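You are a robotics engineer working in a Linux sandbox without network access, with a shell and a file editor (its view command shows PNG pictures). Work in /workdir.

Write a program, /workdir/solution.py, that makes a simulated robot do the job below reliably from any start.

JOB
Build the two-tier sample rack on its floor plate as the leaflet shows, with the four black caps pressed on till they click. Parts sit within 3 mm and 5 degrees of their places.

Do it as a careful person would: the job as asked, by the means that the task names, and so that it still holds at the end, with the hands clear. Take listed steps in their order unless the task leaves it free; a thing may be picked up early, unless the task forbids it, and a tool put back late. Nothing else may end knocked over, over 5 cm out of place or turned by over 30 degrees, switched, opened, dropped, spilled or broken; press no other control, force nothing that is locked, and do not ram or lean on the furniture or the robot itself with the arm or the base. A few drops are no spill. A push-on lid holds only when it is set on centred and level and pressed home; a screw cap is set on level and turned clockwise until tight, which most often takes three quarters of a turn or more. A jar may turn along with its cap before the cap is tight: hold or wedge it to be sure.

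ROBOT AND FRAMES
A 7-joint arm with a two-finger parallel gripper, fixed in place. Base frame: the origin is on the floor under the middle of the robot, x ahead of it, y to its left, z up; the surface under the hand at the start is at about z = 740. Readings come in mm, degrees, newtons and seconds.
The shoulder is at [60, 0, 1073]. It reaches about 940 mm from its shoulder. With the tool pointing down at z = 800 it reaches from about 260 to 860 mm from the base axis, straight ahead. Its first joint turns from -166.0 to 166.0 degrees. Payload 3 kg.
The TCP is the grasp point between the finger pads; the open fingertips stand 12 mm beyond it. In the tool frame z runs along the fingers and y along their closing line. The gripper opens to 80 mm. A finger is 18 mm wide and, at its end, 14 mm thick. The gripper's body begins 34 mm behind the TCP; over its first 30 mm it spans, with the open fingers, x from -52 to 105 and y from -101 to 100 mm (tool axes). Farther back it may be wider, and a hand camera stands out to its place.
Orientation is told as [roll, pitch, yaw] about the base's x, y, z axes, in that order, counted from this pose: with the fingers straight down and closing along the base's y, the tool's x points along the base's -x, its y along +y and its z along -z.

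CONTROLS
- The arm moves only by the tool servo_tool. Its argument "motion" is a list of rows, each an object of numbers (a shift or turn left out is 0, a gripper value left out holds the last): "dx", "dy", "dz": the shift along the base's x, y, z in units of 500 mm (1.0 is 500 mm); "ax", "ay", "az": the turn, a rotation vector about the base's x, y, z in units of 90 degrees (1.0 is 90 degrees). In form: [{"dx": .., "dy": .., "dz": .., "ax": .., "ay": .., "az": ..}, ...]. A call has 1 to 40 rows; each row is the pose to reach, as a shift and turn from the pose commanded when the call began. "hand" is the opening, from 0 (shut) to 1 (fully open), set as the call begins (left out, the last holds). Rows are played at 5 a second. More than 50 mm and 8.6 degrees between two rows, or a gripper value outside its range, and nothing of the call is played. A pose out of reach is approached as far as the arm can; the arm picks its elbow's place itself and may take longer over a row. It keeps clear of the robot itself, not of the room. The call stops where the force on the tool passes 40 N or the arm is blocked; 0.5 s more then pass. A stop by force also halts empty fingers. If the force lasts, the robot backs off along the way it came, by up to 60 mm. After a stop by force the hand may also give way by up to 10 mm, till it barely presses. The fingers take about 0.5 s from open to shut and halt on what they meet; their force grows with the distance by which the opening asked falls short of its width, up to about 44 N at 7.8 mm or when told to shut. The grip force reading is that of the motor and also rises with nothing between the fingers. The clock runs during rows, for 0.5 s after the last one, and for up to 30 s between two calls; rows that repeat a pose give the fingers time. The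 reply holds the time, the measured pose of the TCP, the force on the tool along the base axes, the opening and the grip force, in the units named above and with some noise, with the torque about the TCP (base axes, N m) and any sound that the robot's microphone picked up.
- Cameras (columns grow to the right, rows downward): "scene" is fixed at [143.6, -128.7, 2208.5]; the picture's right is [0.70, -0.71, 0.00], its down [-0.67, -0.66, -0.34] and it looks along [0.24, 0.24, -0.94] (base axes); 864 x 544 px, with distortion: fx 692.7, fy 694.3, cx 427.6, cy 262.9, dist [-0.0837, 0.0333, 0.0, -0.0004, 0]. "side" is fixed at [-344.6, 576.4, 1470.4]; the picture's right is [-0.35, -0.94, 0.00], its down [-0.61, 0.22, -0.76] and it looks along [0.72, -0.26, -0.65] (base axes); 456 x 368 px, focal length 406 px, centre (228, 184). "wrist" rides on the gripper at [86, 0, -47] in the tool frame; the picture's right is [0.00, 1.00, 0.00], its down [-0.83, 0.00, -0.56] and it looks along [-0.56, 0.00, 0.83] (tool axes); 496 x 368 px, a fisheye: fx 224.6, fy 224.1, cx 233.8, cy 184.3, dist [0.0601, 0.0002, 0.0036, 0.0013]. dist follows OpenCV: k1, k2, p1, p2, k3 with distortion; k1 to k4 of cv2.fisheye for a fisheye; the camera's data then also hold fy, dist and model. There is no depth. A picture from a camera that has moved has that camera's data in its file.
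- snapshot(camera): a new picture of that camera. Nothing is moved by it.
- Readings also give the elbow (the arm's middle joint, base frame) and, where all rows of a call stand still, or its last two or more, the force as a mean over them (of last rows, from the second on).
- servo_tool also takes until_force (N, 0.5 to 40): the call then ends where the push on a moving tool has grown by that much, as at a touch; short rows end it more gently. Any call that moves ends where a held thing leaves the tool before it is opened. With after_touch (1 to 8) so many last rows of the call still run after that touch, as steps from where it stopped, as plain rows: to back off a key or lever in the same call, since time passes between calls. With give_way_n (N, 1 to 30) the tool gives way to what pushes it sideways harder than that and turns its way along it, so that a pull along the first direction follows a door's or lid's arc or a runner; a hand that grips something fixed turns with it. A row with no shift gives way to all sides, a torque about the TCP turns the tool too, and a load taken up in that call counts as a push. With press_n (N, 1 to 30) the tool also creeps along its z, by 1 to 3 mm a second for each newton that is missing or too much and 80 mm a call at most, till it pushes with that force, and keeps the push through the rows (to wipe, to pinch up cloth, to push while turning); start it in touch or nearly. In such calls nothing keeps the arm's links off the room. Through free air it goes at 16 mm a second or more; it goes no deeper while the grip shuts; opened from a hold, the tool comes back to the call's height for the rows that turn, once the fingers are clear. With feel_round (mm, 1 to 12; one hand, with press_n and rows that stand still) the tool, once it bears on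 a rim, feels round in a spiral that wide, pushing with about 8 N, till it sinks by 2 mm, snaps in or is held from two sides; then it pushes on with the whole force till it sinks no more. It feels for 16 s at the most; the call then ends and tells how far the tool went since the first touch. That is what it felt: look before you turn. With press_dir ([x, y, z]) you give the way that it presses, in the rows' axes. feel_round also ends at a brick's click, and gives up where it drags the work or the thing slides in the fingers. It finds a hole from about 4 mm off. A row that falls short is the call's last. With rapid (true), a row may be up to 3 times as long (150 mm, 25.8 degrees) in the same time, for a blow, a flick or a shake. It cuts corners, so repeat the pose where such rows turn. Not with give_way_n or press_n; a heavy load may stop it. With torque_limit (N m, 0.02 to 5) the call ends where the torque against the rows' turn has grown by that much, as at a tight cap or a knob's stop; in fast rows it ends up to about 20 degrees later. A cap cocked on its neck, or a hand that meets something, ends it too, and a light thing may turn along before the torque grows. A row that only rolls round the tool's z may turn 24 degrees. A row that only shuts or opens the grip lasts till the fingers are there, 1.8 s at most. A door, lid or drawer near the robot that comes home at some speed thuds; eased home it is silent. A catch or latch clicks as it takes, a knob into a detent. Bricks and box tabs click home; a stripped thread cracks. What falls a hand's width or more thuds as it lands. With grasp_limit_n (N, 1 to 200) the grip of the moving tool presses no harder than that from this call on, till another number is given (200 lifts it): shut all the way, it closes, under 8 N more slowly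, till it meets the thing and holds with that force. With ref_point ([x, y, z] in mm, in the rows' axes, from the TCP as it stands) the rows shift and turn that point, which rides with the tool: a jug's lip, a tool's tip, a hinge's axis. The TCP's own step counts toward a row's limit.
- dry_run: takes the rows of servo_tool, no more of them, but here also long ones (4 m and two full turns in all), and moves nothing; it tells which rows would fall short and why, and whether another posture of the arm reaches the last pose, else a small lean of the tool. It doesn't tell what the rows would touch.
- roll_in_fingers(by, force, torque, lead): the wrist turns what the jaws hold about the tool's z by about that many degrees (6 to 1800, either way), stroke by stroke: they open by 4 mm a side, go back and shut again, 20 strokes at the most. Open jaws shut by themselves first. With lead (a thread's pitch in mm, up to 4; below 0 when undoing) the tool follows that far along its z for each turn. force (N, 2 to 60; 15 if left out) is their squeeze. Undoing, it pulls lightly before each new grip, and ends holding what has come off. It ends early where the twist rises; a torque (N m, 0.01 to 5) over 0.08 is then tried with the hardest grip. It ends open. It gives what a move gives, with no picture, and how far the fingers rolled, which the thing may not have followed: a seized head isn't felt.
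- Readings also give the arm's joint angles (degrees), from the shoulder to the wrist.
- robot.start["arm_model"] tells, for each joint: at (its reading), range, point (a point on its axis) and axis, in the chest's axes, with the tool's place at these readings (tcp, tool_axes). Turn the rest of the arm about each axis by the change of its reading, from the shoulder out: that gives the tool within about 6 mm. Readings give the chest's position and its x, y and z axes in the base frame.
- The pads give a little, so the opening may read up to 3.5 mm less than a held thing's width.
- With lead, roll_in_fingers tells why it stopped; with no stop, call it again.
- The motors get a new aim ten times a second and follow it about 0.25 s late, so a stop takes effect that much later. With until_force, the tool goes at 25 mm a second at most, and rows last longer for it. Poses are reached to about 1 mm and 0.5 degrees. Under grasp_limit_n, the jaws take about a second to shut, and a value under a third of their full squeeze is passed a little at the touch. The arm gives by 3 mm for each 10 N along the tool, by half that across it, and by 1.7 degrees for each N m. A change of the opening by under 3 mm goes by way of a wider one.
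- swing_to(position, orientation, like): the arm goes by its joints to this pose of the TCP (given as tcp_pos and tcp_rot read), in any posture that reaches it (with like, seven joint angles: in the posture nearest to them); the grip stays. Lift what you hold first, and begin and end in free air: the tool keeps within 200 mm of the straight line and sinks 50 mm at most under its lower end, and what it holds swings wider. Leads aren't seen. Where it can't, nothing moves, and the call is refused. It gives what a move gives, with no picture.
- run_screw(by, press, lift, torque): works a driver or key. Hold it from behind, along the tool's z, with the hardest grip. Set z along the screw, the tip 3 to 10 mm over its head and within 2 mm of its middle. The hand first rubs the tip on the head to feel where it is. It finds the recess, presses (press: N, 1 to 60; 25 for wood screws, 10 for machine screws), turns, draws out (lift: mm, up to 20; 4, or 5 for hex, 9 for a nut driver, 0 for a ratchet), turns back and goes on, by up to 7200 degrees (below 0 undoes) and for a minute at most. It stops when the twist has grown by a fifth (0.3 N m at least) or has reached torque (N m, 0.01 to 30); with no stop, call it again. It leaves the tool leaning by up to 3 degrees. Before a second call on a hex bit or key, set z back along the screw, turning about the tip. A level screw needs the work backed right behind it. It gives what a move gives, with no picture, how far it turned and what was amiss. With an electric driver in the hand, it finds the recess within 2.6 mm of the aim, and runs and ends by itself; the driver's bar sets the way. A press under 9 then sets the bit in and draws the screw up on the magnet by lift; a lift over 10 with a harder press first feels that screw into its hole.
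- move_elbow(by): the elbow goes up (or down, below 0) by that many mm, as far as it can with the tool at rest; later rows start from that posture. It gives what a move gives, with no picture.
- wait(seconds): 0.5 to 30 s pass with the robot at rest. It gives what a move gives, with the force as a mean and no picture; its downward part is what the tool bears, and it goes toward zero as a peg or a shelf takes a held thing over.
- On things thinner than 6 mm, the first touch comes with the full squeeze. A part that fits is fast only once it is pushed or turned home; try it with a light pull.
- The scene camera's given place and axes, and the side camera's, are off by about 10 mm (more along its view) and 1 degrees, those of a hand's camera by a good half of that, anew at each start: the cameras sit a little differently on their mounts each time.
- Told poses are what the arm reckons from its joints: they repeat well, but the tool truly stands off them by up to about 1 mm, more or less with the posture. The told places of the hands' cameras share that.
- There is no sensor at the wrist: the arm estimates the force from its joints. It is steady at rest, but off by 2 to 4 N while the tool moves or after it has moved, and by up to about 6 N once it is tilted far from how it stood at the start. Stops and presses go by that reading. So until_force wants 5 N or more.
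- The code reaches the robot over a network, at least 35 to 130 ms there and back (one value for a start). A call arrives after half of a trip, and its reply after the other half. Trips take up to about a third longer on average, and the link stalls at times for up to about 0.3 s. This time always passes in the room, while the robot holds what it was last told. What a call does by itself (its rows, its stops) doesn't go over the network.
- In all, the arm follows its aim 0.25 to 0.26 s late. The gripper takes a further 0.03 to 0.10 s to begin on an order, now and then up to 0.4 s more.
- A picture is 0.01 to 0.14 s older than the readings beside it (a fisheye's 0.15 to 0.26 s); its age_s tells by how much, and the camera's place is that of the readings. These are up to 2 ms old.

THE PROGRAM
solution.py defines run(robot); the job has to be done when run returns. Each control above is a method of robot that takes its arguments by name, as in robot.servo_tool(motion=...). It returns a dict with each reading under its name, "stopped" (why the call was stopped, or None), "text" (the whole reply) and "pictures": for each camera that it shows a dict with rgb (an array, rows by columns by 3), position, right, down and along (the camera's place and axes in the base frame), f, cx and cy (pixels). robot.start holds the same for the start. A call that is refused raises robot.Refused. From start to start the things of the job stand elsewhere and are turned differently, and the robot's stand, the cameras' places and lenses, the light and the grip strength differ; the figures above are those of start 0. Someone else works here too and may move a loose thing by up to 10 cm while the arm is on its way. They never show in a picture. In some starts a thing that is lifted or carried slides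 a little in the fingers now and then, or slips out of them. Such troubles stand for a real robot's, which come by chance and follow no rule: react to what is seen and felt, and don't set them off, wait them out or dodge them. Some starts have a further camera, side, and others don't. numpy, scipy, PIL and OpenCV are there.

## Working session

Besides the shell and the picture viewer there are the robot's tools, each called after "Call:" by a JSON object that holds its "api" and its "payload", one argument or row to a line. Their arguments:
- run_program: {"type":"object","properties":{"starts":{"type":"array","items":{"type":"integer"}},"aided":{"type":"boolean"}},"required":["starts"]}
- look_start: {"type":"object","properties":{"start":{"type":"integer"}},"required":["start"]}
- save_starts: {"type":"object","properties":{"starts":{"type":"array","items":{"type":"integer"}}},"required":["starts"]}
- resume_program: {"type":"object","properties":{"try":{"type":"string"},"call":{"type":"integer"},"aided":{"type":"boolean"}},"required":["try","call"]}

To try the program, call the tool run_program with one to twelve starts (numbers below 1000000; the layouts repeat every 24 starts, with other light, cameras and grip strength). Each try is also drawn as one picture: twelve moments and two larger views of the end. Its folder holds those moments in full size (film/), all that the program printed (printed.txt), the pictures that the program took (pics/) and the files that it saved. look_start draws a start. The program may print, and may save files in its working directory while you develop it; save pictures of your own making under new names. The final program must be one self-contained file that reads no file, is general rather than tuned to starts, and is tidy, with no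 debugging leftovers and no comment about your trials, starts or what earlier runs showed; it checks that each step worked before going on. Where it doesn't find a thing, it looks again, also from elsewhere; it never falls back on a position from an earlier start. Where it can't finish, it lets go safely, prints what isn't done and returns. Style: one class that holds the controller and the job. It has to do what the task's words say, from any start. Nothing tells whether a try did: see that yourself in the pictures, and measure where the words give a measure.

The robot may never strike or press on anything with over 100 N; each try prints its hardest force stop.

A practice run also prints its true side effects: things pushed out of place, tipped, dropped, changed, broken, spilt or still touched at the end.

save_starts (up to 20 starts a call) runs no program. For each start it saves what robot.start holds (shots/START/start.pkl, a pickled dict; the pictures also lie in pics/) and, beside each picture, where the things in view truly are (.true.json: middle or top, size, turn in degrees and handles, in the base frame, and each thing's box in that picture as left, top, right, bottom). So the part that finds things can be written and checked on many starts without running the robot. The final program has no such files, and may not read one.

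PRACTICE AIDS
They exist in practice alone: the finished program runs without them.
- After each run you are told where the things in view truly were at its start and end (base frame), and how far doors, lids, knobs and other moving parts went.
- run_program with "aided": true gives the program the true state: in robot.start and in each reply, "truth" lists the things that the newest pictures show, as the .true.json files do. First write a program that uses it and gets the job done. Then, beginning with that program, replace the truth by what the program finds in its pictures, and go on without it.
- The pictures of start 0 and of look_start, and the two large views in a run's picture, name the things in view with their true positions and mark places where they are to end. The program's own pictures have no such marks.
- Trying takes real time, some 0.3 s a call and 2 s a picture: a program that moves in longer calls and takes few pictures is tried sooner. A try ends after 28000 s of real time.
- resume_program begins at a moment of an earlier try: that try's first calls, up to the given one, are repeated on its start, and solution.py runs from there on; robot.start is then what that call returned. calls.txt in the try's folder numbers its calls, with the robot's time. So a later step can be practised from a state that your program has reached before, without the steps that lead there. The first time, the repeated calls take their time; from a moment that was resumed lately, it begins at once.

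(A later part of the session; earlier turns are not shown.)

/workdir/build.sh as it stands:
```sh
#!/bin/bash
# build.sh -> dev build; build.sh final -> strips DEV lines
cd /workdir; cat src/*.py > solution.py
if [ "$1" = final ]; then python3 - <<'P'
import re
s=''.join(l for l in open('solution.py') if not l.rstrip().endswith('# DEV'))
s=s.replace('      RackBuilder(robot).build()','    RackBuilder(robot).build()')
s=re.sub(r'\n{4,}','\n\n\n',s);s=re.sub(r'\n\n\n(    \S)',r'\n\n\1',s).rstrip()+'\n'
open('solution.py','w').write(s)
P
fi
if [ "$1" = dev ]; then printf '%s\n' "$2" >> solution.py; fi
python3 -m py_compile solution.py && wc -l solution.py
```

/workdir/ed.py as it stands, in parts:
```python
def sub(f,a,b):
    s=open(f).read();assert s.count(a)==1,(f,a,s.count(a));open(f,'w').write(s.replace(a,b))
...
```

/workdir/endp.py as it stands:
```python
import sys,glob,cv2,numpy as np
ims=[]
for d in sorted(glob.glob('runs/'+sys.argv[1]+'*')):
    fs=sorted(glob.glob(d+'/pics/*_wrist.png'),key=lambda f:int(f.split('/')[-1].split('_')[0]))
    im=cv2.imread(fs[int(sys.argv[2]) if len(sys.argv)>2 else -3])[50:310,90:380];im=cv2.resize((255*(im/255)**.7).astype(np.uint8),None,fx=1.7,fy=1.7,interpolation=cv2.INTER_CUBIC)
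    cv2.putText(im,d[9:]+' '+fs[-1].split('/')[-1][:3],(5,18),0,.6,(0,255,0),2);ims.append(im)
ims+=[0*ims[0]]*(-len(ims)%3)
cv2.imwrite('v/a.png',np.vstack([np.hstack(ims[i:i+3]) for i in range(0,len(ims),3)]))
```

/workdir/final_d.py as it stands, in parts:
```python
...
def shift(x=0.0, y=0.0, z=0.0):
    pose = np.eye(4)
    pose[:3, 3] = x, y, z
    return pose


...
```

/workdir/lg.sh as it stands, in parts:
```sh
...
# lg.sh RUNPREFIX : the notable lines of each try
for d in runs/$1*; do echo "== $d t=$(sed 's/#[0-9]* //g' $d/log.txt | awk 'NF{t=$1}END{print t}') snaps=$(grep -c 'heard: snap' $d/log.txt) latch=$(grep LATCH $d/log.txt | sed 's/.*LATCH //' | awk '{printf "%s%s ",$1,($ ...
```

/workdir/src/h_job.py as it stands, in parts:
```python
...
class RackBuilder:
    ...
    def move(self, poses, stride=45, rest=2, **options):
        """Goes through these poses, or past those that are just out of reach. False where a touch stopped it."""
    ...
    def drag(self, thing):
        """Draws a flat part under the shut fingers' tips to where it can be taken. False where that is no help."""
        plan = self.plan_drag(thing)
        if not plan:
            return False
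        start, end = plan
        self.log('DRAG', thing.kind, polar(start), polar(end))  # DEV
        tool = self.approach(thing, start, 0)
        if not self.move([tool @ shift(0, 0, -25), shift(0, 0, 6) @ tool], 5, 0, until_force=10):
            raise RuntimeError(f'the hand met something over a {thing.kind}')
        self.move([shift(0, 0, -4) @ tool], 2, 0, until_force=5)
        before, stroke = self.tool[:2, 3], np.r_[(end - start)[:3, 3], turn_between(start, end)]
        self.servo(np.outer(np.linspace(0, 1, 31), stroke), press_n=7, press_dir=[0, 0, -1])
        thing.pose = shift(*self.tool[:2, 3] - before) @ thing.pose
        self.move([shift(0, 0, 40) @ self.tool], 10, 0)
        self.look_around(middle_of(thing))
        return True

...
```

Call:
{"api": "run_program", "payload": {
  "starts": [1047],
  "aided": true
}}

```text
start 1047: the program ran to its end; ended at 196 s after 91 calls; force stops 0; side effects: none; picture: runs/046_start1047/film.png
truly, at the start (base frame, mm): rack floor plate middle [537.0, -109.0, 756.0], turned -95.0 degrees; end frame middle [430.0, 297.0, 800.0], turned -89.0 degrees; end frame middle [493.0, 162.0, 808.0], turned -139.0 degrees; rack beam middle [693.0, -34.0, 751.0], turned 81.0 degrees; rack beam middle [396.0, -256.0, 751.0], turned -100.0 degrees; deck bar middle [683.0, -327.0, 748.0], turned 27.0 degrees; deck bar middle [679.0, -501.0, 748.0], turned -53.0 degrees; deck bar middle [418.0, -539.0, 748.0], turned 35.0 degrees; end frame middle [669.0, 319.0, 800.0], turned 9.0 degrees; end frame middle [557.0, 402.0, 800.0], turned 132.0 degrees; rack beam middle [346.0, -7.0, 751.0], turned 89.0 degrees; rack beam middle [308.0, -268.0, 751.0], turned 73.0 degrees; deck bar middle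 [505.0, -345.0, 748.0], turned -167.0 degrees; deck bar middle [552.0, -496.0, 748.0], turned 99.0 degrees; deck bar middle [655.0, -616.0, 748.0], turned 143.0 degrees; guard bollard middle [413.0, 69.0, 763.0], turned -130.0 degrees
truly, at the end (base frame, mm): rack floor plate middle [537.0, -109.0, 756.0], turned -95.0 degrees; end frame middle [430.0, 297.0, 800.0], turned -89.0 degrees; end frame middle [493.0, 162.0, 808.0], turned -139.0 degrees; rack beam middle [693.0, -34.0, 751.0], turned 81.0 degrees; rack beam middle [396.0, -256.0, 751.0], turned -100.0 degrees; deck bar middle [683.0, -327.0, 748.0], turned 27.0 degrees; deck bar middle [679.0, -501.0, 748.0], turned -53.0 degrees; deck bar middle [418.0, -539.0, 748.0], turned 35.0 degrees; end frame middle [669.0, 319.0, 800.0], turned 9.0 degrees; end frame middle [557.0, 402.0, 800.0], turned 132.0 degrees; rack beam middle [346.0, -7.0, 751.0], turned 89.0 degrees; rack beam middle [308.0, -268.0, 751.0], turned 73.0 degrees; deck bar middle [505.0, -345.0, 748.0], turned -167.0 degrees; deck bar middle [552.0, -496.0, 748.0], turned 99.0 degrees; deck bar middle [538.0, -615.0, 748.0], turned 142.0 degrees; guard bollard middle [477.0, 7.0, 774.0], turned -146.0 degrees
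Not done: 1 x bollard, 4 x frame, 4 x beam, 6 x bar, 4 x cap
```

```bash
cd /workdir && grep -n "robot.start" src/*.py | cut -c1-170; ./build.sh dev '
DEV.until=1
def run(robot):
    P = {}
    for c in ("wrist", "scene"):
        P.update(robot.snapshot(camera=c)["pictures"])
    robot.start["pictures"] = P
    b = RackBuilder(robot)
    b.move([shift(0,0,1080-b.tool[2,3]) @ into_reach(b.tool, 220, 650), from_polar(340, 5, 1050)])
    P = {}
    for c in ("wrist", "scene"):
        P.update(robot.snapshot(camera=c)["pictures"])
    robot.start.update(b.reading); robot.start["pictures"] = P
    RackBuilder(robot).build()
    dev_save()
'
```

```text
src/h_job.py:46:        self.robot, self.reading = robot, robot.start
src/h_job.py:47:        picture = robot.start['pictures']['wrist']
src/h_job.py:232:        lenses = [(picture, make_lens(picture)) for picture in self.robot.start['pictures'].values()]
src/i_dev.py:15:    DEV.rng = DEV.rng or np.random.default_rng(int(abs(self.mount[0, 3]) * 1e4) + int(self.robot.start['pictures']['wrist']['rgb'].sum()))  # DEV
2309 solution.py
```

Call:
{"api": "resume_program", "payload": {
  "try": "045_start1047",
  "call": 53
}}

```text
start 1047: the program ran to its end; ended at 338 s after 104 calls; force stops 0; side effects: none; picture: runs/047_start1047/film.png
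truly, at the start (base frame, mm): rack floor plate middle [537.0, -109.0, 756.0], turned -95.0 degrees; end frame middle [430.0, 297.0, 800.0], turned -89.0 degrees; end frame middle [493.0, 162.0, 808.0], turned -139.0 degrees; rack beam middle [693.0, -34.0, 751.0], turned 81.0 degrees; rack beam middle [396.0, -256.0, 751.0], turned -100.0 degrees; deck bar middle [683.0, -327.0, 748.0], turned 27.0 degrees; deck bar middle [679.0, -501.0, 748.0], turned -53.0 degrees; deck bar middle [418.0, -539.0, 748.0], turned 35.0 degrees; end frame middle [669.0, 319.0, 800.0], turned 9.0 degrees; end frame middle [557.0, 402.0, 800.0], turned 132.0 degrees; rack beam middle [346.0, -7.0, 751.0], turned 89.0 degrees; rack beam middle [308.0, -268.0, 751.0], turned 73.0 degrees; deck bar middle [505.0, -345.0, 748.0], turned -167.0 degrees; deck bar middle [552.0, -496.0, 748.0], turned 99.0 degrees; deck bar middle [655.0, -616.0, 748.0], turned 143.0 degrees; guard bollard middle [413.0, 69.0, 763.0], turned -130.0 degrees
truly, at the end (base frame, mm): rack floor plate middle [537.0, -109.0, 756.0], turned -95.0 degrees; end frame middle [430.0, 297.0, 800.0], turned -89.0 degrees; end frame middle [618.0, -397.0, 800.0], turned 120.0 degrees; rack beam middle [693.0, -34.0, 751.0], turned 81.0 degrees; rack beam middle [396.0, -256.0, 751.0], turned -100.0 degrees; deck bar middle [683.0, -327.0, 748.0], turned 27.0 degrees; deck bar middle [679.0, -501.0, 748.0], turned -53.0 degrees; deck bar middle [406.0, -535.0, 748.0], turned 28.0 degrees; end frame middle [669.0, 319.0, 800.0], turned 9.0 degrees; end frame middle [557.0, 402.0, 800.0], turned 132.0 degrees; rack beam middle [346.0, -7.0, 751.0], turned 89.0 degrees; rack beam middle [308.0, -268.0, 751.0], turned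 73.0 degrees; deck bar middle [505.0, -345.0, 748.0], turned -167.0 degrees; deck bar middle [552.0, -496.0, 748.0], turned 99.0 degrees; deck bar middle [657.0, -600.0, 748.0], turned 166.0 degrees; guard bollard middle [477.0, 7.0, 774.0], turned -147.0 degrees
Not done: 1 x bollard, 4 x frame, 4 x beam, 6 x bar, 4 x cap
```

```bash
cd /workdir; d=$(ls -d runs/047*); echo $d; sed -E 's/(#[0-9]+ )+(#[0-9]+ )/\2/' $d/log.txt | cut -c1-200 | head -70
```

```text
runs/047_start1047
 129 swung 114.01 to -0.15 [43.2, -19.4, 0.0, 142.3, -0.1, 67.2, 0.0] in 2.9
#1  135 swung 52.55 to 0.52 [-13.0, -19.8, 0.1, 142.8, 0.2, 66.8, -0.2] in 1.5
#3  140 swung 52.34 to -3.47 [-66.7, -19.4, -1.8, 142.3, -0.8, 67.3, 0.6] in 1.5
#7  153 swung 38.36 to -0.16 [5.7, 15.4, 0.3, 100.7, -10.5, 67.9, -63.1] in 1.7
#15  176 mount [-1.2, 3.9, -3.6] [-0.1, -0.4, 0.4] plate [536.9, -109.3, 740.0] -95.03 q 0.88
 176 missing {}
 176 aside bar None None None
 176 PICK frame tilt 8.44 [485.6, 15.9, 849.4, 33.1, 15.5, 115.2] grasp [0.0, 50.0, 94.0] open 35.6 cost 5.04
#16  213 refit frame None [504.0, 159.4, 749.1] by 0.68 q 0.85
 219 width 17.9 off [-0.1, -0.4, -0.3] [-3.4, 1.2, 4.4]
 220 edge 225.2 False
#17  226 in hand by [-0.8, 0.0, -0.2] [-0.2, 0.9, 0.1] q 0.75
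 236 RAKED [-86.8, 82.9, -0.0] [-86.6, 82.0] [1.9, -0.7, -3.6]
#18  240 in hand by [0.5, 0.1, 0.1] [0.1, 1.2, -0.1] q 0.92
 245 set down at 0.57 [0.2, 1.4, -3.0] tilt 0.0 [671.4, -39.6, 834.4, 44.3, -16.4, 69.6]
 246   crept [0.1, 0.1, 0.0]
#19  250 refit frame None [621.7, -402.9, 740.0] by 1.7 q 0.87
 256 swung 30.63 to 0.38 [-41.6, 58.4, -0.4, 46.3, 5.8, 78.1, 64.0] in 1.6
#24  268 FLIPPED 0.09 0.0
 268 found bar [656.8, -600.3, 740.0] 0.0 rack 382.55
 268 missing {}
 268 PICK bollard tilt 0.0 [359.6, 11.1, 774.0, 0.0, 0.0, 31.1] grasp [0.0, 0.0, 34.0] open 38 cost 0.11
 282 swung 20.26 to 0.1 [10.8, -3.7, 0.3, 163.6, -0.5, 20.3, -30.8] in 2.1
#25  282 refit bollard None [412.6, 68.6, 740.0] by 0.51 q 0.53
 288 width 19.4 off [-0.2, 0.6, 0.4] [-0.4, -0.2, 0.6]
 290 edge 144.04 False
#26  292 in hand by [0.0, -0.0, -1.2] [0.0, -0.0, -0.0] q 0.68
 292 rack by [0.7, 0.4, 0.0] 0.3 q 0.7
 298 seat [0.3, -0.1, 1.2] [-1.0, 0.6, 2.1]
 300   crept [0.0, 0.1, 0.0]
#27  303 rack by [-0.7, -0.4, -0.0] -0.22 q 0.7
 303 PLACED bollard [-0.2, -0.1, 0.0] [-0.0, 0.0, 0.0] q 0.56
 303 PICK bollard tilt 0.0 [704.9, 15.6, 774.0, -0.0, -0.0, 54.2] grasp [0.0, 0.0, 34.0] open 38 cost 0.09
#28  313 refit bollard None [737.8, 188.7, 740.0] by 1.39 q 0.51
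 318 width 19.4 off [0.6, -0.2, -0.5] [0.2, -1.1, 0.4]
 320 edge 251.28 False
#29  324 in hand by [-0.0, 0.1, -0.9] [0.0, -0.0, 0.0] q 0.68
 324 rack by [0.1, 0.5, 0.0] -0.07 q 0.81
 331 seat [0.7, -0.1, 0.9] [-0.3, -0.1, 2.2]
 332   crept [0.0, 0.0, 0.0]
#30  336 rack by [-0.3, -0.3, 0.0] -0.03 q 0.8
 336 PLACED bollard [0.4, 0.2, -0.0] [0.0, 0.0, 0.0] q 0.51
```

```bash
cd /workdir && sed -n 28,56p runs/045_start1047/calls.txt | tr '\n' ';'; echo; sed -n 28,56p runs/046_start1047/calls.txt | tr '\n' ';'; echo; ls runs/045_start1047/pics | grep png | sed -n 15,30p | tr '\n' ' '; sed -E 's/(#[0-9]+ )+(#[0-9]+ )/\2/' runs/046_start1047/log.txt | cut -c1-170 | sed -n 4,16p; python3 - <<'P'
import cv2,glob,numpy as np
fs=sorted(glob.glob('/workdir/runs/045_start1047/pics/*_wrist.png'))[15:21]
ims=[cv2.putText(cv2.imread(f),f[-13:-10],(5,25),0,0.8,(0,255,0),2) for f in fs]
cv2.imwrite('/workdir/v/a.png',np.vstack([np.hstack(ims[:3]),np.hstack(ims[3:])]))
P
```

```text
28 38.8 s snapshot;29 42.1 s servo_tool;30 42.1 s snapshot;31 45.4 s servo_tool;32 45.4 s snapshot;33 47.5 s servo_tool;34 47.6 s snapshot;35 51.1 s servo_tool;36 51.1 s snapshot;37 84.9 s servo_tool;38 84.9 s snapshot;39 88.8 s servo_tool;40 90.4 s servo_tool;41 97.2 s servo_tool;42 98.7 s servo_tool;43 102.5 s servo_tool;44 104.0 s swing_to;45 104.0 s snapshot;46 107.3 s servo_tool;47 107.3 s snapshot;48 109.2 s servo_tool;49 109.2 s snapshot;50 112.5 s servo_tool;51 112.5 s snapshot;52 115.8 s servo_tool;53 117.6 s swing_to;54 117.6 s snapshot;55 134.6 s servo_tool;56 137.6 s servo_tool;
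28 39.2 s snapshot;29 42.6 s servo_tool;30 42.6 s snapshot;31 45.9 s servo_tool;32 46.0 s snapshot;33 48.0 s servo_tool;34 48.1 s snapshot;35 51.6 s servo_tool;36 51.7 s snapshot;37 86.1 s servo_tool;38 88.5 s servo_tool;39 88.5 s snapshot;40 92.2 s servo_tool;41 94.2 s servo_tool;42 101.0 s servo_tool;43 102.3 s servo_tool;44 106.8 s servo_tool;45 109.8 s servo_tool;46 111.1 s swing_to;47 111.2 s snapshot;48 114.5 s servo_tool;49 114.5 s snapshot;50 116.4 s servo_tool;51 116.5 s snapshot;52 119.7 s servo_tool;53 119.8 s snapshot;54 123.1 s servo_tool;55 124.8 s swing_to;56 124.9 s snapshot;
034_wrist.png 037_wrist.png 039_wrist.png 042_wrist.png 044_wrist.png 047_wrist.png 057_wrist.png 059_wrist.png 062_wrist.png 064_wrist.png 068_wrist.png 072_wrist.png 078_wrist.png 087_wrist.png 092_wrist.png 098_wrist.png #7   29 swung 38.27 to -0.85 [5.3, 15.3, 0.6, 100.8, -10.4, 67.7, -63.3] in 1.7
#15   52 mount [-1.1, 3.9, -3.8] [-0.1, -0.4, 0.4] plate [536.8, -109.4, 740.0] -95.01 q 0.88
  52 missing {}
  52 aside bar None None None
  52 DRAG bar [853.6, -46.8, 772.4, -19.7, -20.3, 150.8] [776.4, -53.3, 772.4, -17.3, -22.4, 157.2]
#16   88 refit bar None [655.3, -617.3, 740.0] by 0.64 q 0.98
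 111 swung 37.76 to 0.7 [-49.9, 48.2, -0.3, 64.5, 6.2, 69.8, 62.9] in 1.3
#20  125 swung 71.2 to 1.16 [-52.1, 46.9, -0.4, 71.8, 2.6, 46.8, -188.3] in 1.7
#21  125 missing {}
 125 PICK bollard tilt 0.0 [359.4, 11.0, 774.0, 0.0, -0.0, 30.1] grasp [0.0, 0.0, 34.0] open 38 cost 0.11
#22  137 refit bollard None [412.2, 68.7, 740.0] by 0.53 q 0.54
 143 width 19.4 off [-0.7, -0.1, 0.3] [-0.9, 0.4, 2.0]
 144 edge 143.3 False
```

View /workdir/v/a.png

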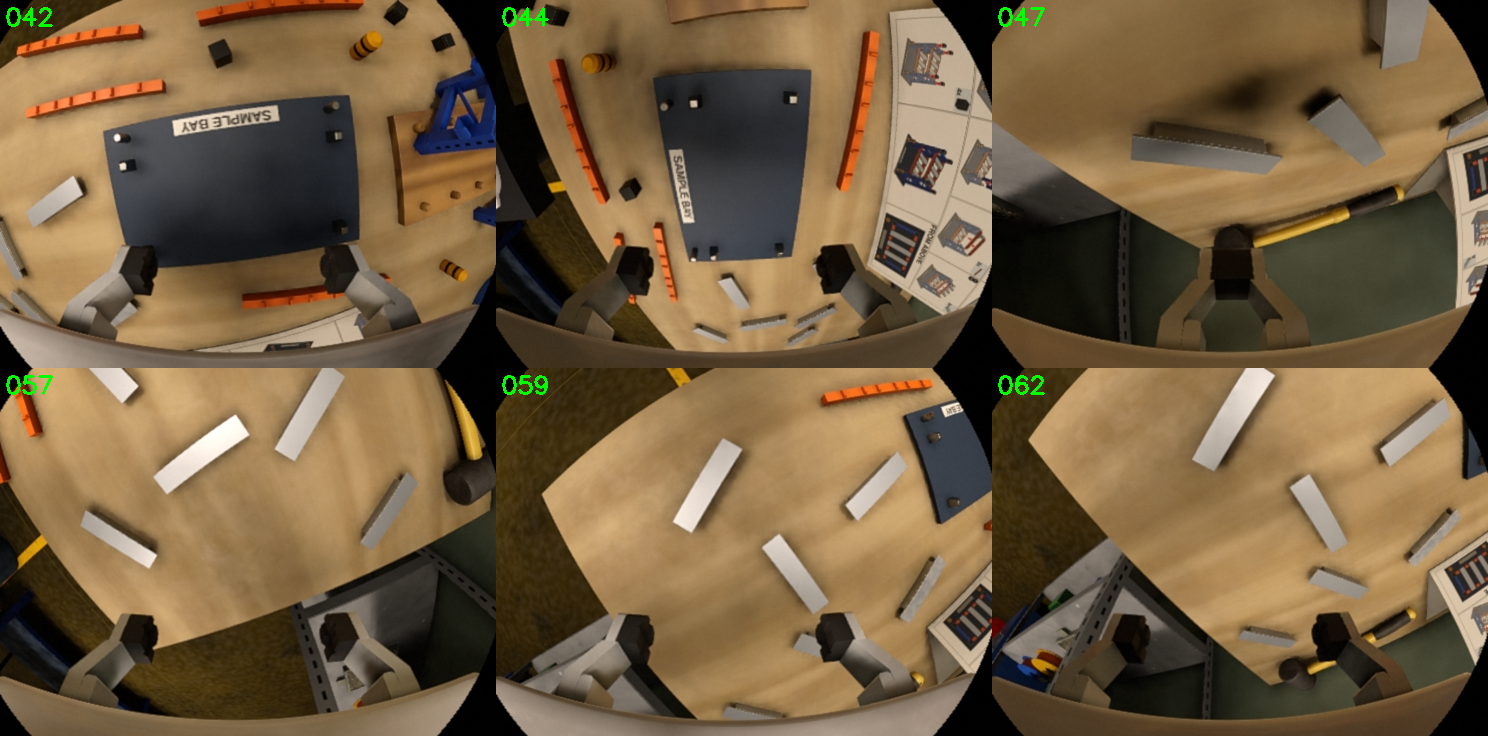

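```bash
cd /workdir && python3 - <<'P'
from ed import *
sub('src/h_job.py','''        self.move([shift(0, 0, -4) @ tool], 2, 0, until_force=5)
''','''        if self.move([shift(0, 0, -7) @ tool], 1.5, 0, until_force=5):
            raise RuntimeError(f'a {thing.kind} is not where it was')
''')
P
./build.sh final && awk 'length>120' solution.py; grep -n 'DEV\|dev_' solution.py; cp solution.py final_e.py; cp -r src src_v13; diff final_d.py final_e.py | grep -c '^[<>]'; sed -n '/    def drag/,/    def dismantle/p' solution.py
```

```text
2218 solution.py
74
    def drag(self, thing):
        """Draws a flat part under the shut fingers' tips to where it can be taken. False where that is no help."""
        plan = self.plan_drag(thing)
        if not plan:
            return False
        start, end = plan
        tool = self.approach(thing, start, 0)
        if not self.move([tool @ shift(0, 0, -25), shift(0, 0, 6) @ tool], 5, 0, until_force=10):
            raise RuntimeError(f'the hand met something over a {thing.kind}')
        if self.move([shift(0, 0, -7) @ tool], 1.5, 0, until_force=5):
            raise RuntimeError(f'a {thing.kind} is not where it was')
        before, stroke = self.tool[:2, 3], np.r_[(end - start)[:3, 3], turn_between(start, end)]
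        self.servo(np.outer(np.linspace(0, 1, 31), stroke), press_n=7, press_dir=[0, 0, -1])
        thing.pose = shift(*self.tool[:2, 3] - before) @ thing.pose
        self.move([shift(0, 0, 40) @ self.tool], 10, 0)
        self.look_around(middle_of(thing))
        return True

    def rake(self, thing):
        """Draws a part into reach with the foot of a frame. False where that can't be done."""
        found = self.plan_rake(thing)
        if not found:
            return False
        frame, plan, pull = found
        self.pick(frame, plan)
        self.focus = middle_of(thing)
        self.hover(self.holding_at(plan.end, 40))
        self.refit_held(self.look(2))
        way = [into_reach(self.holding_at(plan.end, 45), 178, 717), self.holding_at(plan.end)]
        if not self.move(way, 5, until_force=8):
            raise RuntimeError(f'a frame did not get behind a {thing.kind}')
        before = self.tool[:2, 3]
        self.move([shift(*pull) @ self.tool], 5, until_force=12)
        thing.pose = shift(*self.tool[:2, 3] - before) @ thing.pose
        self.move([shift(*-6 * unit(pull) + height * UP) @ self.tool for height in (0, 45)], 10, 0)
        self.set_down(self.resting_place())
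        self.look_around(middle_of(thing))
        return True

    def unblock(self, planner, thing):
        """Puts aside a loose part for which the planner finds no way to this one. False where there is none."""
        near = [other for other in self.loose() if other is not thing and gap_between(thing, other) < 100]
        if not planner(thing, *near):
            return False
        near.sort(key=lambda other: (not planner(thing, other), gap_between(thing, other)))
        return any(map(self.put_aside, near))

    def dismantle(self):
```

Call:
{"api": "run_program", "payload": {
  "starts": [1071,1074,1053,1054,1055,1056],
  "aided": false
}}

```text
start 1071: the program ran to its end; ended at 994 s after 524 calls; force stops 0; side effects: none; picture: runs/048_start1071/film.png
truly, at the start (base frame, mm): rack floor plate middle [537.0, -109.0, 756.0], turned -95.0 degrees; end frame middle [430.0, 297.0, 800.0], turned -89.0 degrees; end frame middle [493.0, 162.0, 808.0], turned -139.0 degrees; rack beam middle [693.0, -33.0, 751.0], turned 81.0 degrees; rack beam middle [396.0, -256.0, 751.0], turned -100.0 degrees; deck bar middle [683.0, -326.0, 748.0], turned 27.0 degrees; deck bar middle [679.0, -501.0, 748.0], turned -53.0 degrees; deck bar middle [419.0, -539.0, 748.0], turned 35.0 degrees; end frame middle [669.0, 319.0, 800.0], turned 9.0 degrees; end frame middle [556.0, 402.0, 800.0], turned 132.0 degrees; rack beam middle [346.0, -6.0, 751.0], turned 89.0 degrees; rack beam middle [308.0, -268.0, 751.0], turned 73.0 degrees; deck bar middle [505.0, -345.0, 748.0], turned -167.0 degrees; deck bar middle [552.0, -496.0, 748.0], turned 99.0 degrees; deck bar middle [656.0, -616.0, 748.0], turned 143.0 degrees; guard bollard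 middle [413.0, 69.0, 763.0], turned -130.0 degrees
truly, at the end (base frame, mm): rack floor plate middle [537.0, -109.0, 756.0], turned -95.0 degrees; end frame middle [538.0, -213.0, 811.0], turned 85.0 degrees; end frame middle [556.0, -6.0, 811.0], turned -95.0 degrees; rack beam middle [497.0, -105.0, 930.0], turned 85.0 degrees; rack beam middle [597.0, -114.0, 830.0], turned -95.0 degrees; deck bar middle [553.0, -52.0, 831.0], turned 85.0 degrees; deck bar middle [542.0, -168.0, 931.0], turned -95.0 degrees; deck bar middle [543.0, -167.0, 831.0], turned 86.0 degrees; end frame middle [556.0, -6.0, 911.0], turned -95.0 degrees; end frame middle [538.0, -214.0, 911.0], turned 85.0 degrees; rack beam middle [498.0, -105.0, 830.0], turned 85.0 degrees; rack beam middle [598.0, -114.0, 930.0], turned 85.0 degrees; deck bar middle [547.0, -110.0, 831.0], turned -94.0 degrees; deck bar middle [547.0, -109.0, 931.0], turned 85.0 degrees; deck bar middle [553.0, -52.0, 931.0], turned 86.0 degrees; guard bollard middle [477.0, 7.0, 774.0], turned -139.0 degrees
The rack is built.

start 1074: the program ran to its end; ended at 1066 s after 559 calls; force stops 0; side effects: none; picture: runs/048_start1074/film.png
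truly, at the start (base frame, mm): rack floor plate middle [587.0, 278.0, 756.0], turned -47.0 degrees; end frame middle [420.0, 429.0, 815.0], turned -48.0 degrees; end frame middle [378.0, 475.0, 815.0], turned -48.0 degrees; rack beam middle [395.0, 232.0, 751.0], turned -58.0 degrees; rack beam middle [531.0, 29.0, 751.0], turned -54.0 degrees; deck bar middle [734.0, 76.0, 748.0], turned -41.0 degrees; deck bar middle [748.0, -155.0, 748.0], turned -16.0 degrees; deck bar middle [922.0, 7.0, 748.0], turned 28.0 degrees; end frame middle [218.0, 538.0, 808.0], turned 57.0 degrees; end frame middle [311.0, 621.0, 808.0], turned -36.0 degrees; rack beam middle [334.0, 180.0, 751.0], turned 133.0 degrees; rack beam middle [571.0, -72.0, 751.0], turned -45.0 degrees; deck bar middle [760.0, 10.0, 748.0], turned -58.0 degrees; deck bar middle [831.0, -74.0, 748.0], turned -127.0 degrees; deck bar middle [881.0, -218.0, 748.0], turned -80.0 degrees; guard bollard middle [260.0, 288.0, 763.0], turned -158.0 degrees
truly, at the end (base frame, mm): rack floor plate middle [587.0, 278.0, 756.0], turned -47.0 degrees; end frame middle [524.0, 360.0, 811.0], turned -47.0 degrees; end frame middle [665.0, 209.0, 811.0], turned 133.0 degrees; rack beam middle [631.0, 319.0, 830.0], turned -47.0 degrees; rack beam middle [631.0, 318.0, 930.0], turned -47.0 degrees; deck bar middle [554.0, 326.0, 931.0], turned -47.0 degrees; deck bar middle [595.0, 286.0, 831.0], turned -47.0 degrees; deck bar middle [634.0, 242.0, 831.0], turned 133.0 degrees; end frame middle [665.0, 209.0, 911.0], turned 133.0 degrees; end frame middle [524.0, 360.0, 911.0], turned -47.0 degrees; rack beam middle [558.0, 251.0, 830.0], turned 133.0 degrees; rack beam middle [559.0, 250.0, 930.0], turned -47.0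 degrees; deck bar middle [595.0, 285.0, 931.0], turned -47.0 degrees; deck bar middle [555.0, 326.0, 831.0], turned -47.0 degrees; deck bar middle [635.0, 242.0, 931.0], turned -47.0 degrees; guard bollard middle [461.0, 310.0, 774.0], turned -171.0 degrees
Setback: the fingers did not get round a bar.
The rack is built.

start 1053: the program ran to its end; ended at 945 s after 503 calls; force stops 0; side effects: none; picture: runs/048_start1053/film.png
truly, at the start (base frame, mm): rack floor plate middle [580.0, -91.0, 756.0], turned -78.0 degrees; end frame middle [510.0, 158.0, 815.0], turned 175.0 degrees; end frame middle [582.0, 367.0, 800.0], turned -69.0 degrees; rack beam middle [424.0, -2.0, 751.0], turned -86.0 degrees; rack beam middle [401.0, -224.0, 751.0], turned -80.0 degrees; deck bar middle [535.0, -289.0, 748.0], turned 105.0 degrees; deck bar middle [700.0, -463.0, 748.0], turned -36.0 degrees; deck bar middle [578.0, -510.0, 748.0], turned 8.0 degrees; end frame middle [665.0, 142.0, 800.0], turned 176.0 degrees; end frame middle [319.0, 232.0, 800.0], turned -9.0 degrees; rack beam middle [360.0, -10.0, 751.0], turned -78.0 degrees; rack beam middle [312.0, -235.0, 751.0], turned -80.0 degrees; deck bar middle [381.0, -410.0, 748.0], turned -77.0 degrees; deck bar middle [574.0, -375.0, 748.0], turned 112.0 degrees; deck bar middle [431.0, -534.0, 748.0], turned -165.0 degrees; guard bollard middle [406.0, 156.0, 763.0], turned 106.0 degrees
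truly, at the end (base frame, mm): rack floor plate middle [580.0, -91.0, 756.0], turned -78.0 degrees; end frame middle [610.0, -190.0, 811.0], turned 102.0 degrees; end frame middle [569.0, 12.0, 811.0], turned -78.0 degrees; rack beam middle [540.0, -99.0, 930.0], turned -79.0 degrees; rack beam middle [540.0, -100.0, 830.0], turned -78.0 degrees; deck bar middle [602.0, -146.0, 931.0], turned 102.0 degrees; deck bar middle [579.0, -32.0, 931.0], turned -78.0 degrees; deck bar middle [590.0, -90.0, 931.0], turned 102.0 degrees; end frame middle [569.0, 12.0, 911.0], turned -78.0 degrees; end frame middle [610.0, -191.0, 911.0], turned 102.0 degrees; rack beam middle [639.0, -79.0, 830.0], turned -78.0 degrees; rack beam middle [639.0, -80.0, 930.0], turned -79.0 degrees; deck bar middle [602.0, -146.0, 831.0], turned -79.0 degrees; deck bar middle [590.0, -89.0, 831.0], turned 102.0 degrees; deck bar middle [578.0, -32.0, 831.0], turned -79.0 degrees; guard bollard middle [489.0, 2.0, 774.0], turned 106.0 degrees
The rack is built.

start 1054: the program ran to its end; ended at 1211 s after 616 calls; force stops 0; side effects: none; picture: runs/048_start1054/film.png
truly, at the start (base frame, mm): rack floor plate middle [521.0, 435.0, 756.0], turned 135.0 degrees; end frame middle [65.0, 676.0, 800.0], turned 170.0 degrees; end frame middle [377.0, 406.0, 800.0], turned 45.0 degrees; rack beam middle [275.0, 438.0, 751.0], turned -46.0 degrees; rack beam middle [481.0, 238.0, 751.0], turned -18.0 degrees; deck bar middle [676.0, 295.0, 748.0], turned -54.0 degrees; deck bar middle [720.0, 251.0, 748.0], turned -43.0 degrees; deck bar middle [843.0, 253.0, 748.0], turned -25.0 degrees; end frame middle [252.0, 575.0, 808.0], turned 83.0 degrees; end frame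 middle [238.0, 764.0, 808.0], turned 76.0 degrees; rack beam middle [113.0, 485.0, 751.0], turned -61.0 degrees; rack beam middle [384.0, 167.0, 751.0], turned -48.0 degrees; deck bar middle [617.0, 109.0, 748.0], turned 146.0 degrees; deck bar middle [675.0, -7.0, 748.0], turned 5.0 degrees; deck bar middle [766.0, 102.0, 748.0], turned -62.0 degrees; guard bollard middle [270.0, 373.0, 763.0], turned -33.0 degrees
truly, at the end (base frame, mm): rack floor plate middle [521.0, 435.0, 756.0], turned 135.0 degrees; end frame middle [442.0, 501.0, 811.0], turned -45.0 degrees; end frame middle [587.0, 354.0, 811.0], turned 134.0 degrees; rack beam middle [550.0, 462.0, 830.0], turned -45.0 degrees; rack beam middle [479.0, 393.0, 830.0], turned -45.0 degrees; deck bar middle [515.0, 428.0, 831.0], turned -45.0 degrees; deck bar middle [554.0, 387.0, 931.0], turned -45.0 degrees; deck bar middle [474.0, 469.0, 931.0], turned -45.0 degrees; end frame middle [587.0, 355.0, 911.0], turned 135.0 degrees; end frame middle [442.0, 501.0, 911.0], turned -45.0 degrees; rack beam middle [550.0, 464.0, 930.0], turned -45.0 degrees; rack beam middle [479.0, 393.0, 930.0], turned -45.0 degrees; deck bar middle [555.0, 387.0, 831.0], turned 134.0 degrees; deck bar middle [474.0, 469.0, 831.0], turned -45.0 degrees; deck bar middle [514.0, 428.0, 931.0], turned -45.0 degrees; guard bollard middle [494.0, 563.0, 774.0], turned -20.0 degrees
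Setback: the fingers did not get round a bar.
The rack is built.

start 1055: the program ran to its end; ended at 1028 s after 561 calls; force stops 2, the hardest at 55 N; side effects: none; picture: runs/048_start1055/film.png
truly, at the start (base frame, mm): rack floor plate middle [490.0, -100.0, 756.0], turned -90.0 degrees; end frame middle [503.0, 99.0, 808.0], turned 56.0 degrees; end frame middle [521.0, 179.0, 815.0], turned -91.0 degrees; rack beam middle [298.0, -73.0, 751.0], turned -95.0 degrees; rack beam middle [386.0, -209.0, 751.0], turned 90.0 degrees; deck bar middle [540.0, -293.0, 748.0], turned -99.0 degrees; deck bar middle [649.0, -267.0, 748.0], turned -179.0 degrees; deck bar middle [622.0, -397.0, 748.0], turned 11.0 degrees; end frame middle [491.0, 383.0, 800.0], turned -78.0 degrees; end frame middle [523.0, 303.0, 815.0], turned -91.0 degrees; rack beam middle [253.0, -21.0, 751.0], turned -92.0 degrees; rack beam middle [318.0, -304.0, 751.0], turned 100.0 degrees; deck bar middle [468.0, -529.0, 748.0], turned -10.0 degrees; deck bar middle [393.0, -420.0, 748.0], turned -6.0 degrees; deck bar middle [359.0, -546.0, 748.0], turned 65.0 degrees; guard bollard middle [373.0, 444.0, 763.0], turned 102.0 degrees
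truly, at the end (base frame, mm): rack floor plate middle [490.0, -100.0, 756.0], turned -90.0 degrees; end frame middle [500.0, -204.0, 811.0], turned 90.0 degrees; end frame middle [500.0, 4.0, 811.0], turned -90.0 degrees; rack beam middle [450.0, -99.0, 830.0], turned -90.0 degrees; rack beam middle [551.0, -100.0, 930.0], turned 90.0 degrees; deck bar middle [501.0, -100.0, 931.0], turned -90.0 degrees; deck bar middle [499.0, -99.0, 831.0], turned -90.0 degrees; deck bar middle [500.0, -42.0, 831.0], turned 90.0 degrees; end frame middle [499.0, -204.0, 911.0], turned 90.0 degrees; end frame middle [501.0, 3.0, 911.0], turned -90.0 degrees; rack beam middle [450.0, -100.0, 930.0], turned 89.0 degrees; rack beam middle [550.0, -100.0, 830.0], turned 90.0 degrees; deck bar middle [500.0, -158.0, 931.0], turned 90.0 degrees; deck bar middle [499.0, -158.0, 831.0], turned 90.0 degrees; deck bar middle [501.0, -43.0, 931.0], turned 90.0 degrees; guard bollard middle [421.0, -210.0, 774.0], turned 17.0 degrees
The rack is built.

start 1056: the program ran to its end; ended at 1023 s after 534 calls; force stops 0; side effects: none; picture: runs/048_start1056/film.png
truly, at the start (base frame, mm): rack floor plate middle [526.0, 314.0, 756.0], turned -51.0 degrees; end frame middle [389.0, 481.0, 815.0], turned -45.0 degrees; end frame middle [345.0, 525.0, 815.0], turned -45.0 degrees; rack beam middle [341.0, 284.0, 751.0], turned -35.0 degrees; rack beam middle [507.0, 115.0, 751.0], turned -35.0 degrees; deck bar middle [779.0, 253.0, 748.0], turned 76.0 degrees; deck bar middle [746.0, 133.0, 748.0], turned -128.0 degrees; deck bar middle [693.0, -84.0, 748.0], turned -28.0 degrees; end frame middle [156.0, 388.0, 800.0], turned 56.0 degrees; end frame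 middle [354.0, 649.0, 808.0], turned 126.0 degrees; rack beam middle [312.0, 241.0, 751.0], turned -44.0 degrees; rack beam middle [484.0, 33.0, 751.0], turned -47.0 degrees; deck bar middle [737.0, -168.0, 748.0], turned -31.0 degrees; deck bar middle [668.0, 32.0, 748.0], turned 172.0 degrees; deck bar middle [874.0, 0.0, 748.0], turned -176.0 degrees; guard bollard middle [546.0, 475.0, 763.0], turned -49.0 degrees
truly, at the end (base frame, mm): rack floor plate middle [526.0, 314.0, 756.0], turned -51.0 degrees; end frame middle [469.0, 401.0, 811.0], turned -51.0 degrees; end frame middle [598.0, 240.0, 811.0], turned 129.0 degrees; rack beam middle [494.0, 289.0, 830.0], turned -51.0 degrees; rack beam middle [496.0, 289.0, 930.0], turned -51.0 degrees; deck bar middle [533.0, 320.0, 831.0], turned 130.0 degrees; deck bar middle [497.0, 365.0, 831.0], turned -51.0 degrees; deck bar middle [534.0, 320.0, 931.0], turned -51.0 degrees; end frame middle [469.0, 401.0, 911.0], turned -51.0 degrees; end frame middle [599.0, 240.0, 911.0], turned 129.0 degrees; rack beam middle [573.0, 352.0, 830.0], turned -51.0 degrees; rack beam middle [573.0, 352.0, 930.0], turned -51.0 degrees; deck bar middle [498.0, 365.0, 931.0], turned -51.0 degrees; deck bar middle [569.0, 275.0, 831.0], turned 129.0 degrees; deck bar middle [570.0, 275.0, 931.0], turned 129.0 degrees; guard bollard middle [403.0, 356.0, 774.0], turned -32.0 degrees
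The rack is built.
```

```bash
cd /workdir && head -c 400 e44.txt; echo; cat chk.py; cat > e48.txt <<'E'
1071 537 -109 -95;538 -213 811 85;556 -6 811 -95;497 -105 930 85;597 -114 830 -95;553 -52 831 85;542 -168 931 -95;543 -167 831 86;556 -6 911 -95;538 -214 911 85;498 -105 830 85;598 -114 930 85;547 -110 831 -94;547 -109 931 85;553 -52 931 86;477 7 774 -139
1074 587 278 -47;524 360 811 -47;665 209 811 133;631 319 830 -47;631 318 930 -47;554 326 931 -47;595 286 831 -47;634 242 831 133;665 209 911 133;524 360 911 -47;558 251 830 133;559 250 930 -47;595 285 931 -47;555 326 831 -47;635 242 931 -47;461 310 774 -171
1053 580 -91 -78;610 -190 811 102;569 12 811 -78;540 -99 930 -79;540 -100 830 -78;602 -146 931 102;579 -32 931 -78;590 -90 931 102;569 12 911 -78;610 -191 911 102;639 -79 830 -78;639 -80 930 -79;602 -146 831 -79;590 -89 831 102;578 -32 831 -79;489 2 774 106
1054 521 435 135;442 501 811 -45;587 354 811 134;550 462 830 -45;479 393 830 -45;515 428 831 -45;554 387 931 -45;474 469 931 -45;587 355 911 135;442 501 911 -45;550 464 930 -45;479 393 930 -45;555 387 831 134;474 469 831 -45;514 428 931 -45;494 563 774 -20
1055 490 -100 -90;500 -204 811 90;500 4 811 -90;450 -99 830 -90;551 -100 930 90;501 -100 931 -90;499 -99 831 -90;500 -42 831 90;499 -204 911 90;501 3 911 -90;450 -100 930 89;550 -100 830 90;500 -158 931 90;499 -158 831 90;501 -43 931 90;421 -210 774 17
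1056 526 314 -51;469 401 811 -51;598 240 811 129;494 289 830 -51;496 289 930 -51;533 320 831 130;497 365 831 -51;534 320 931 -51;469 401 911 -51;599 240 911 129;573 352 830 -51;573 352 930 -51;498 365 931 -51;569 275 831 129;570 275 931 129;403 356 774 -32
E
python3 chk.py e48.txt; python3 endp.py 048 -3; grep -v "servo_tool$\|snapshot$\|swing_to$" runs/048_start1055/calls.txt | head; cmp solution.py final_e.py
```

```text
1041 504 399 -51;576 326 811 129;447 487 811 -51;551 438 830 -51;472 375 830 129;547 361 831 -51;547 361 931 -51;511 406 831 -51;448 487 911 -51;576 326 911 129;551 438 930 -52;473 375 930 -52;476 451 831 -51;511 406 931 -51;475 451 931 -52;381 442 774 -161
1042 493 -195 -92;499 -298 811 88;506 -92 811 -92;552 -197 830 -92;453 -194 930 -92;502 -195 931 -92;500 -253 931 -92;500 -253 831 -92;499 -29
# chk.py FILE : lines "name px py yaw ; x y z yaw ; ..." (true end places) against the rack's places
from dev import *
for line in open(sys.argv[1]):
    head,*parts=line.strip().split(';');name,*pl=head.split();x,y,a=map(float,pl);P=shift(x,y,740)@turn(0,0,a)
    M=np.array([apply(P@p,SHAPES[k].middle) for k,p in PLACES]);used=[];E=[];A=[]
    for part in parts:
        *c,yaw=map(float,part.split());n=norm(M-c).argmin();used.append(n);E.append(norm(M[n]-c));k=PLACES[n][0]
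        d=wrap(yaw-heading((P@PLACES[n][1])[:3,0]));A.append(0 if k=='bollard' else abs(d) if k=='frame' else min(abs(d),180-abs(d)))
    print(name,len(set(used)),'places; worst %.1f mm (%s %d), %.0f deg; mean %.1f'%(max(E),PLACES[used[np.argmax(E)]][0],used[np.argmax(E)],max(A),np.mean(E)))
1071 15 places; worst 1.4 mm (bar 8), 1 deg; mean 0.9
1074 15 places; worst 1.5 mm (bar 14), 0 deg; mean 0.9
1053 15 places; worst 1.6 mm (beam 11), 1 deg; mean 1.0
1054 15 places; worst 1.6 mm (beam 5), 1 deg; mean 1.0
1055 15 places; worst 1.5 mm (bar 6), 1 deg; mean 0.9
1056 15 places; worst 1.4 mm (bar 8), 1 deg; mean 0.8
```

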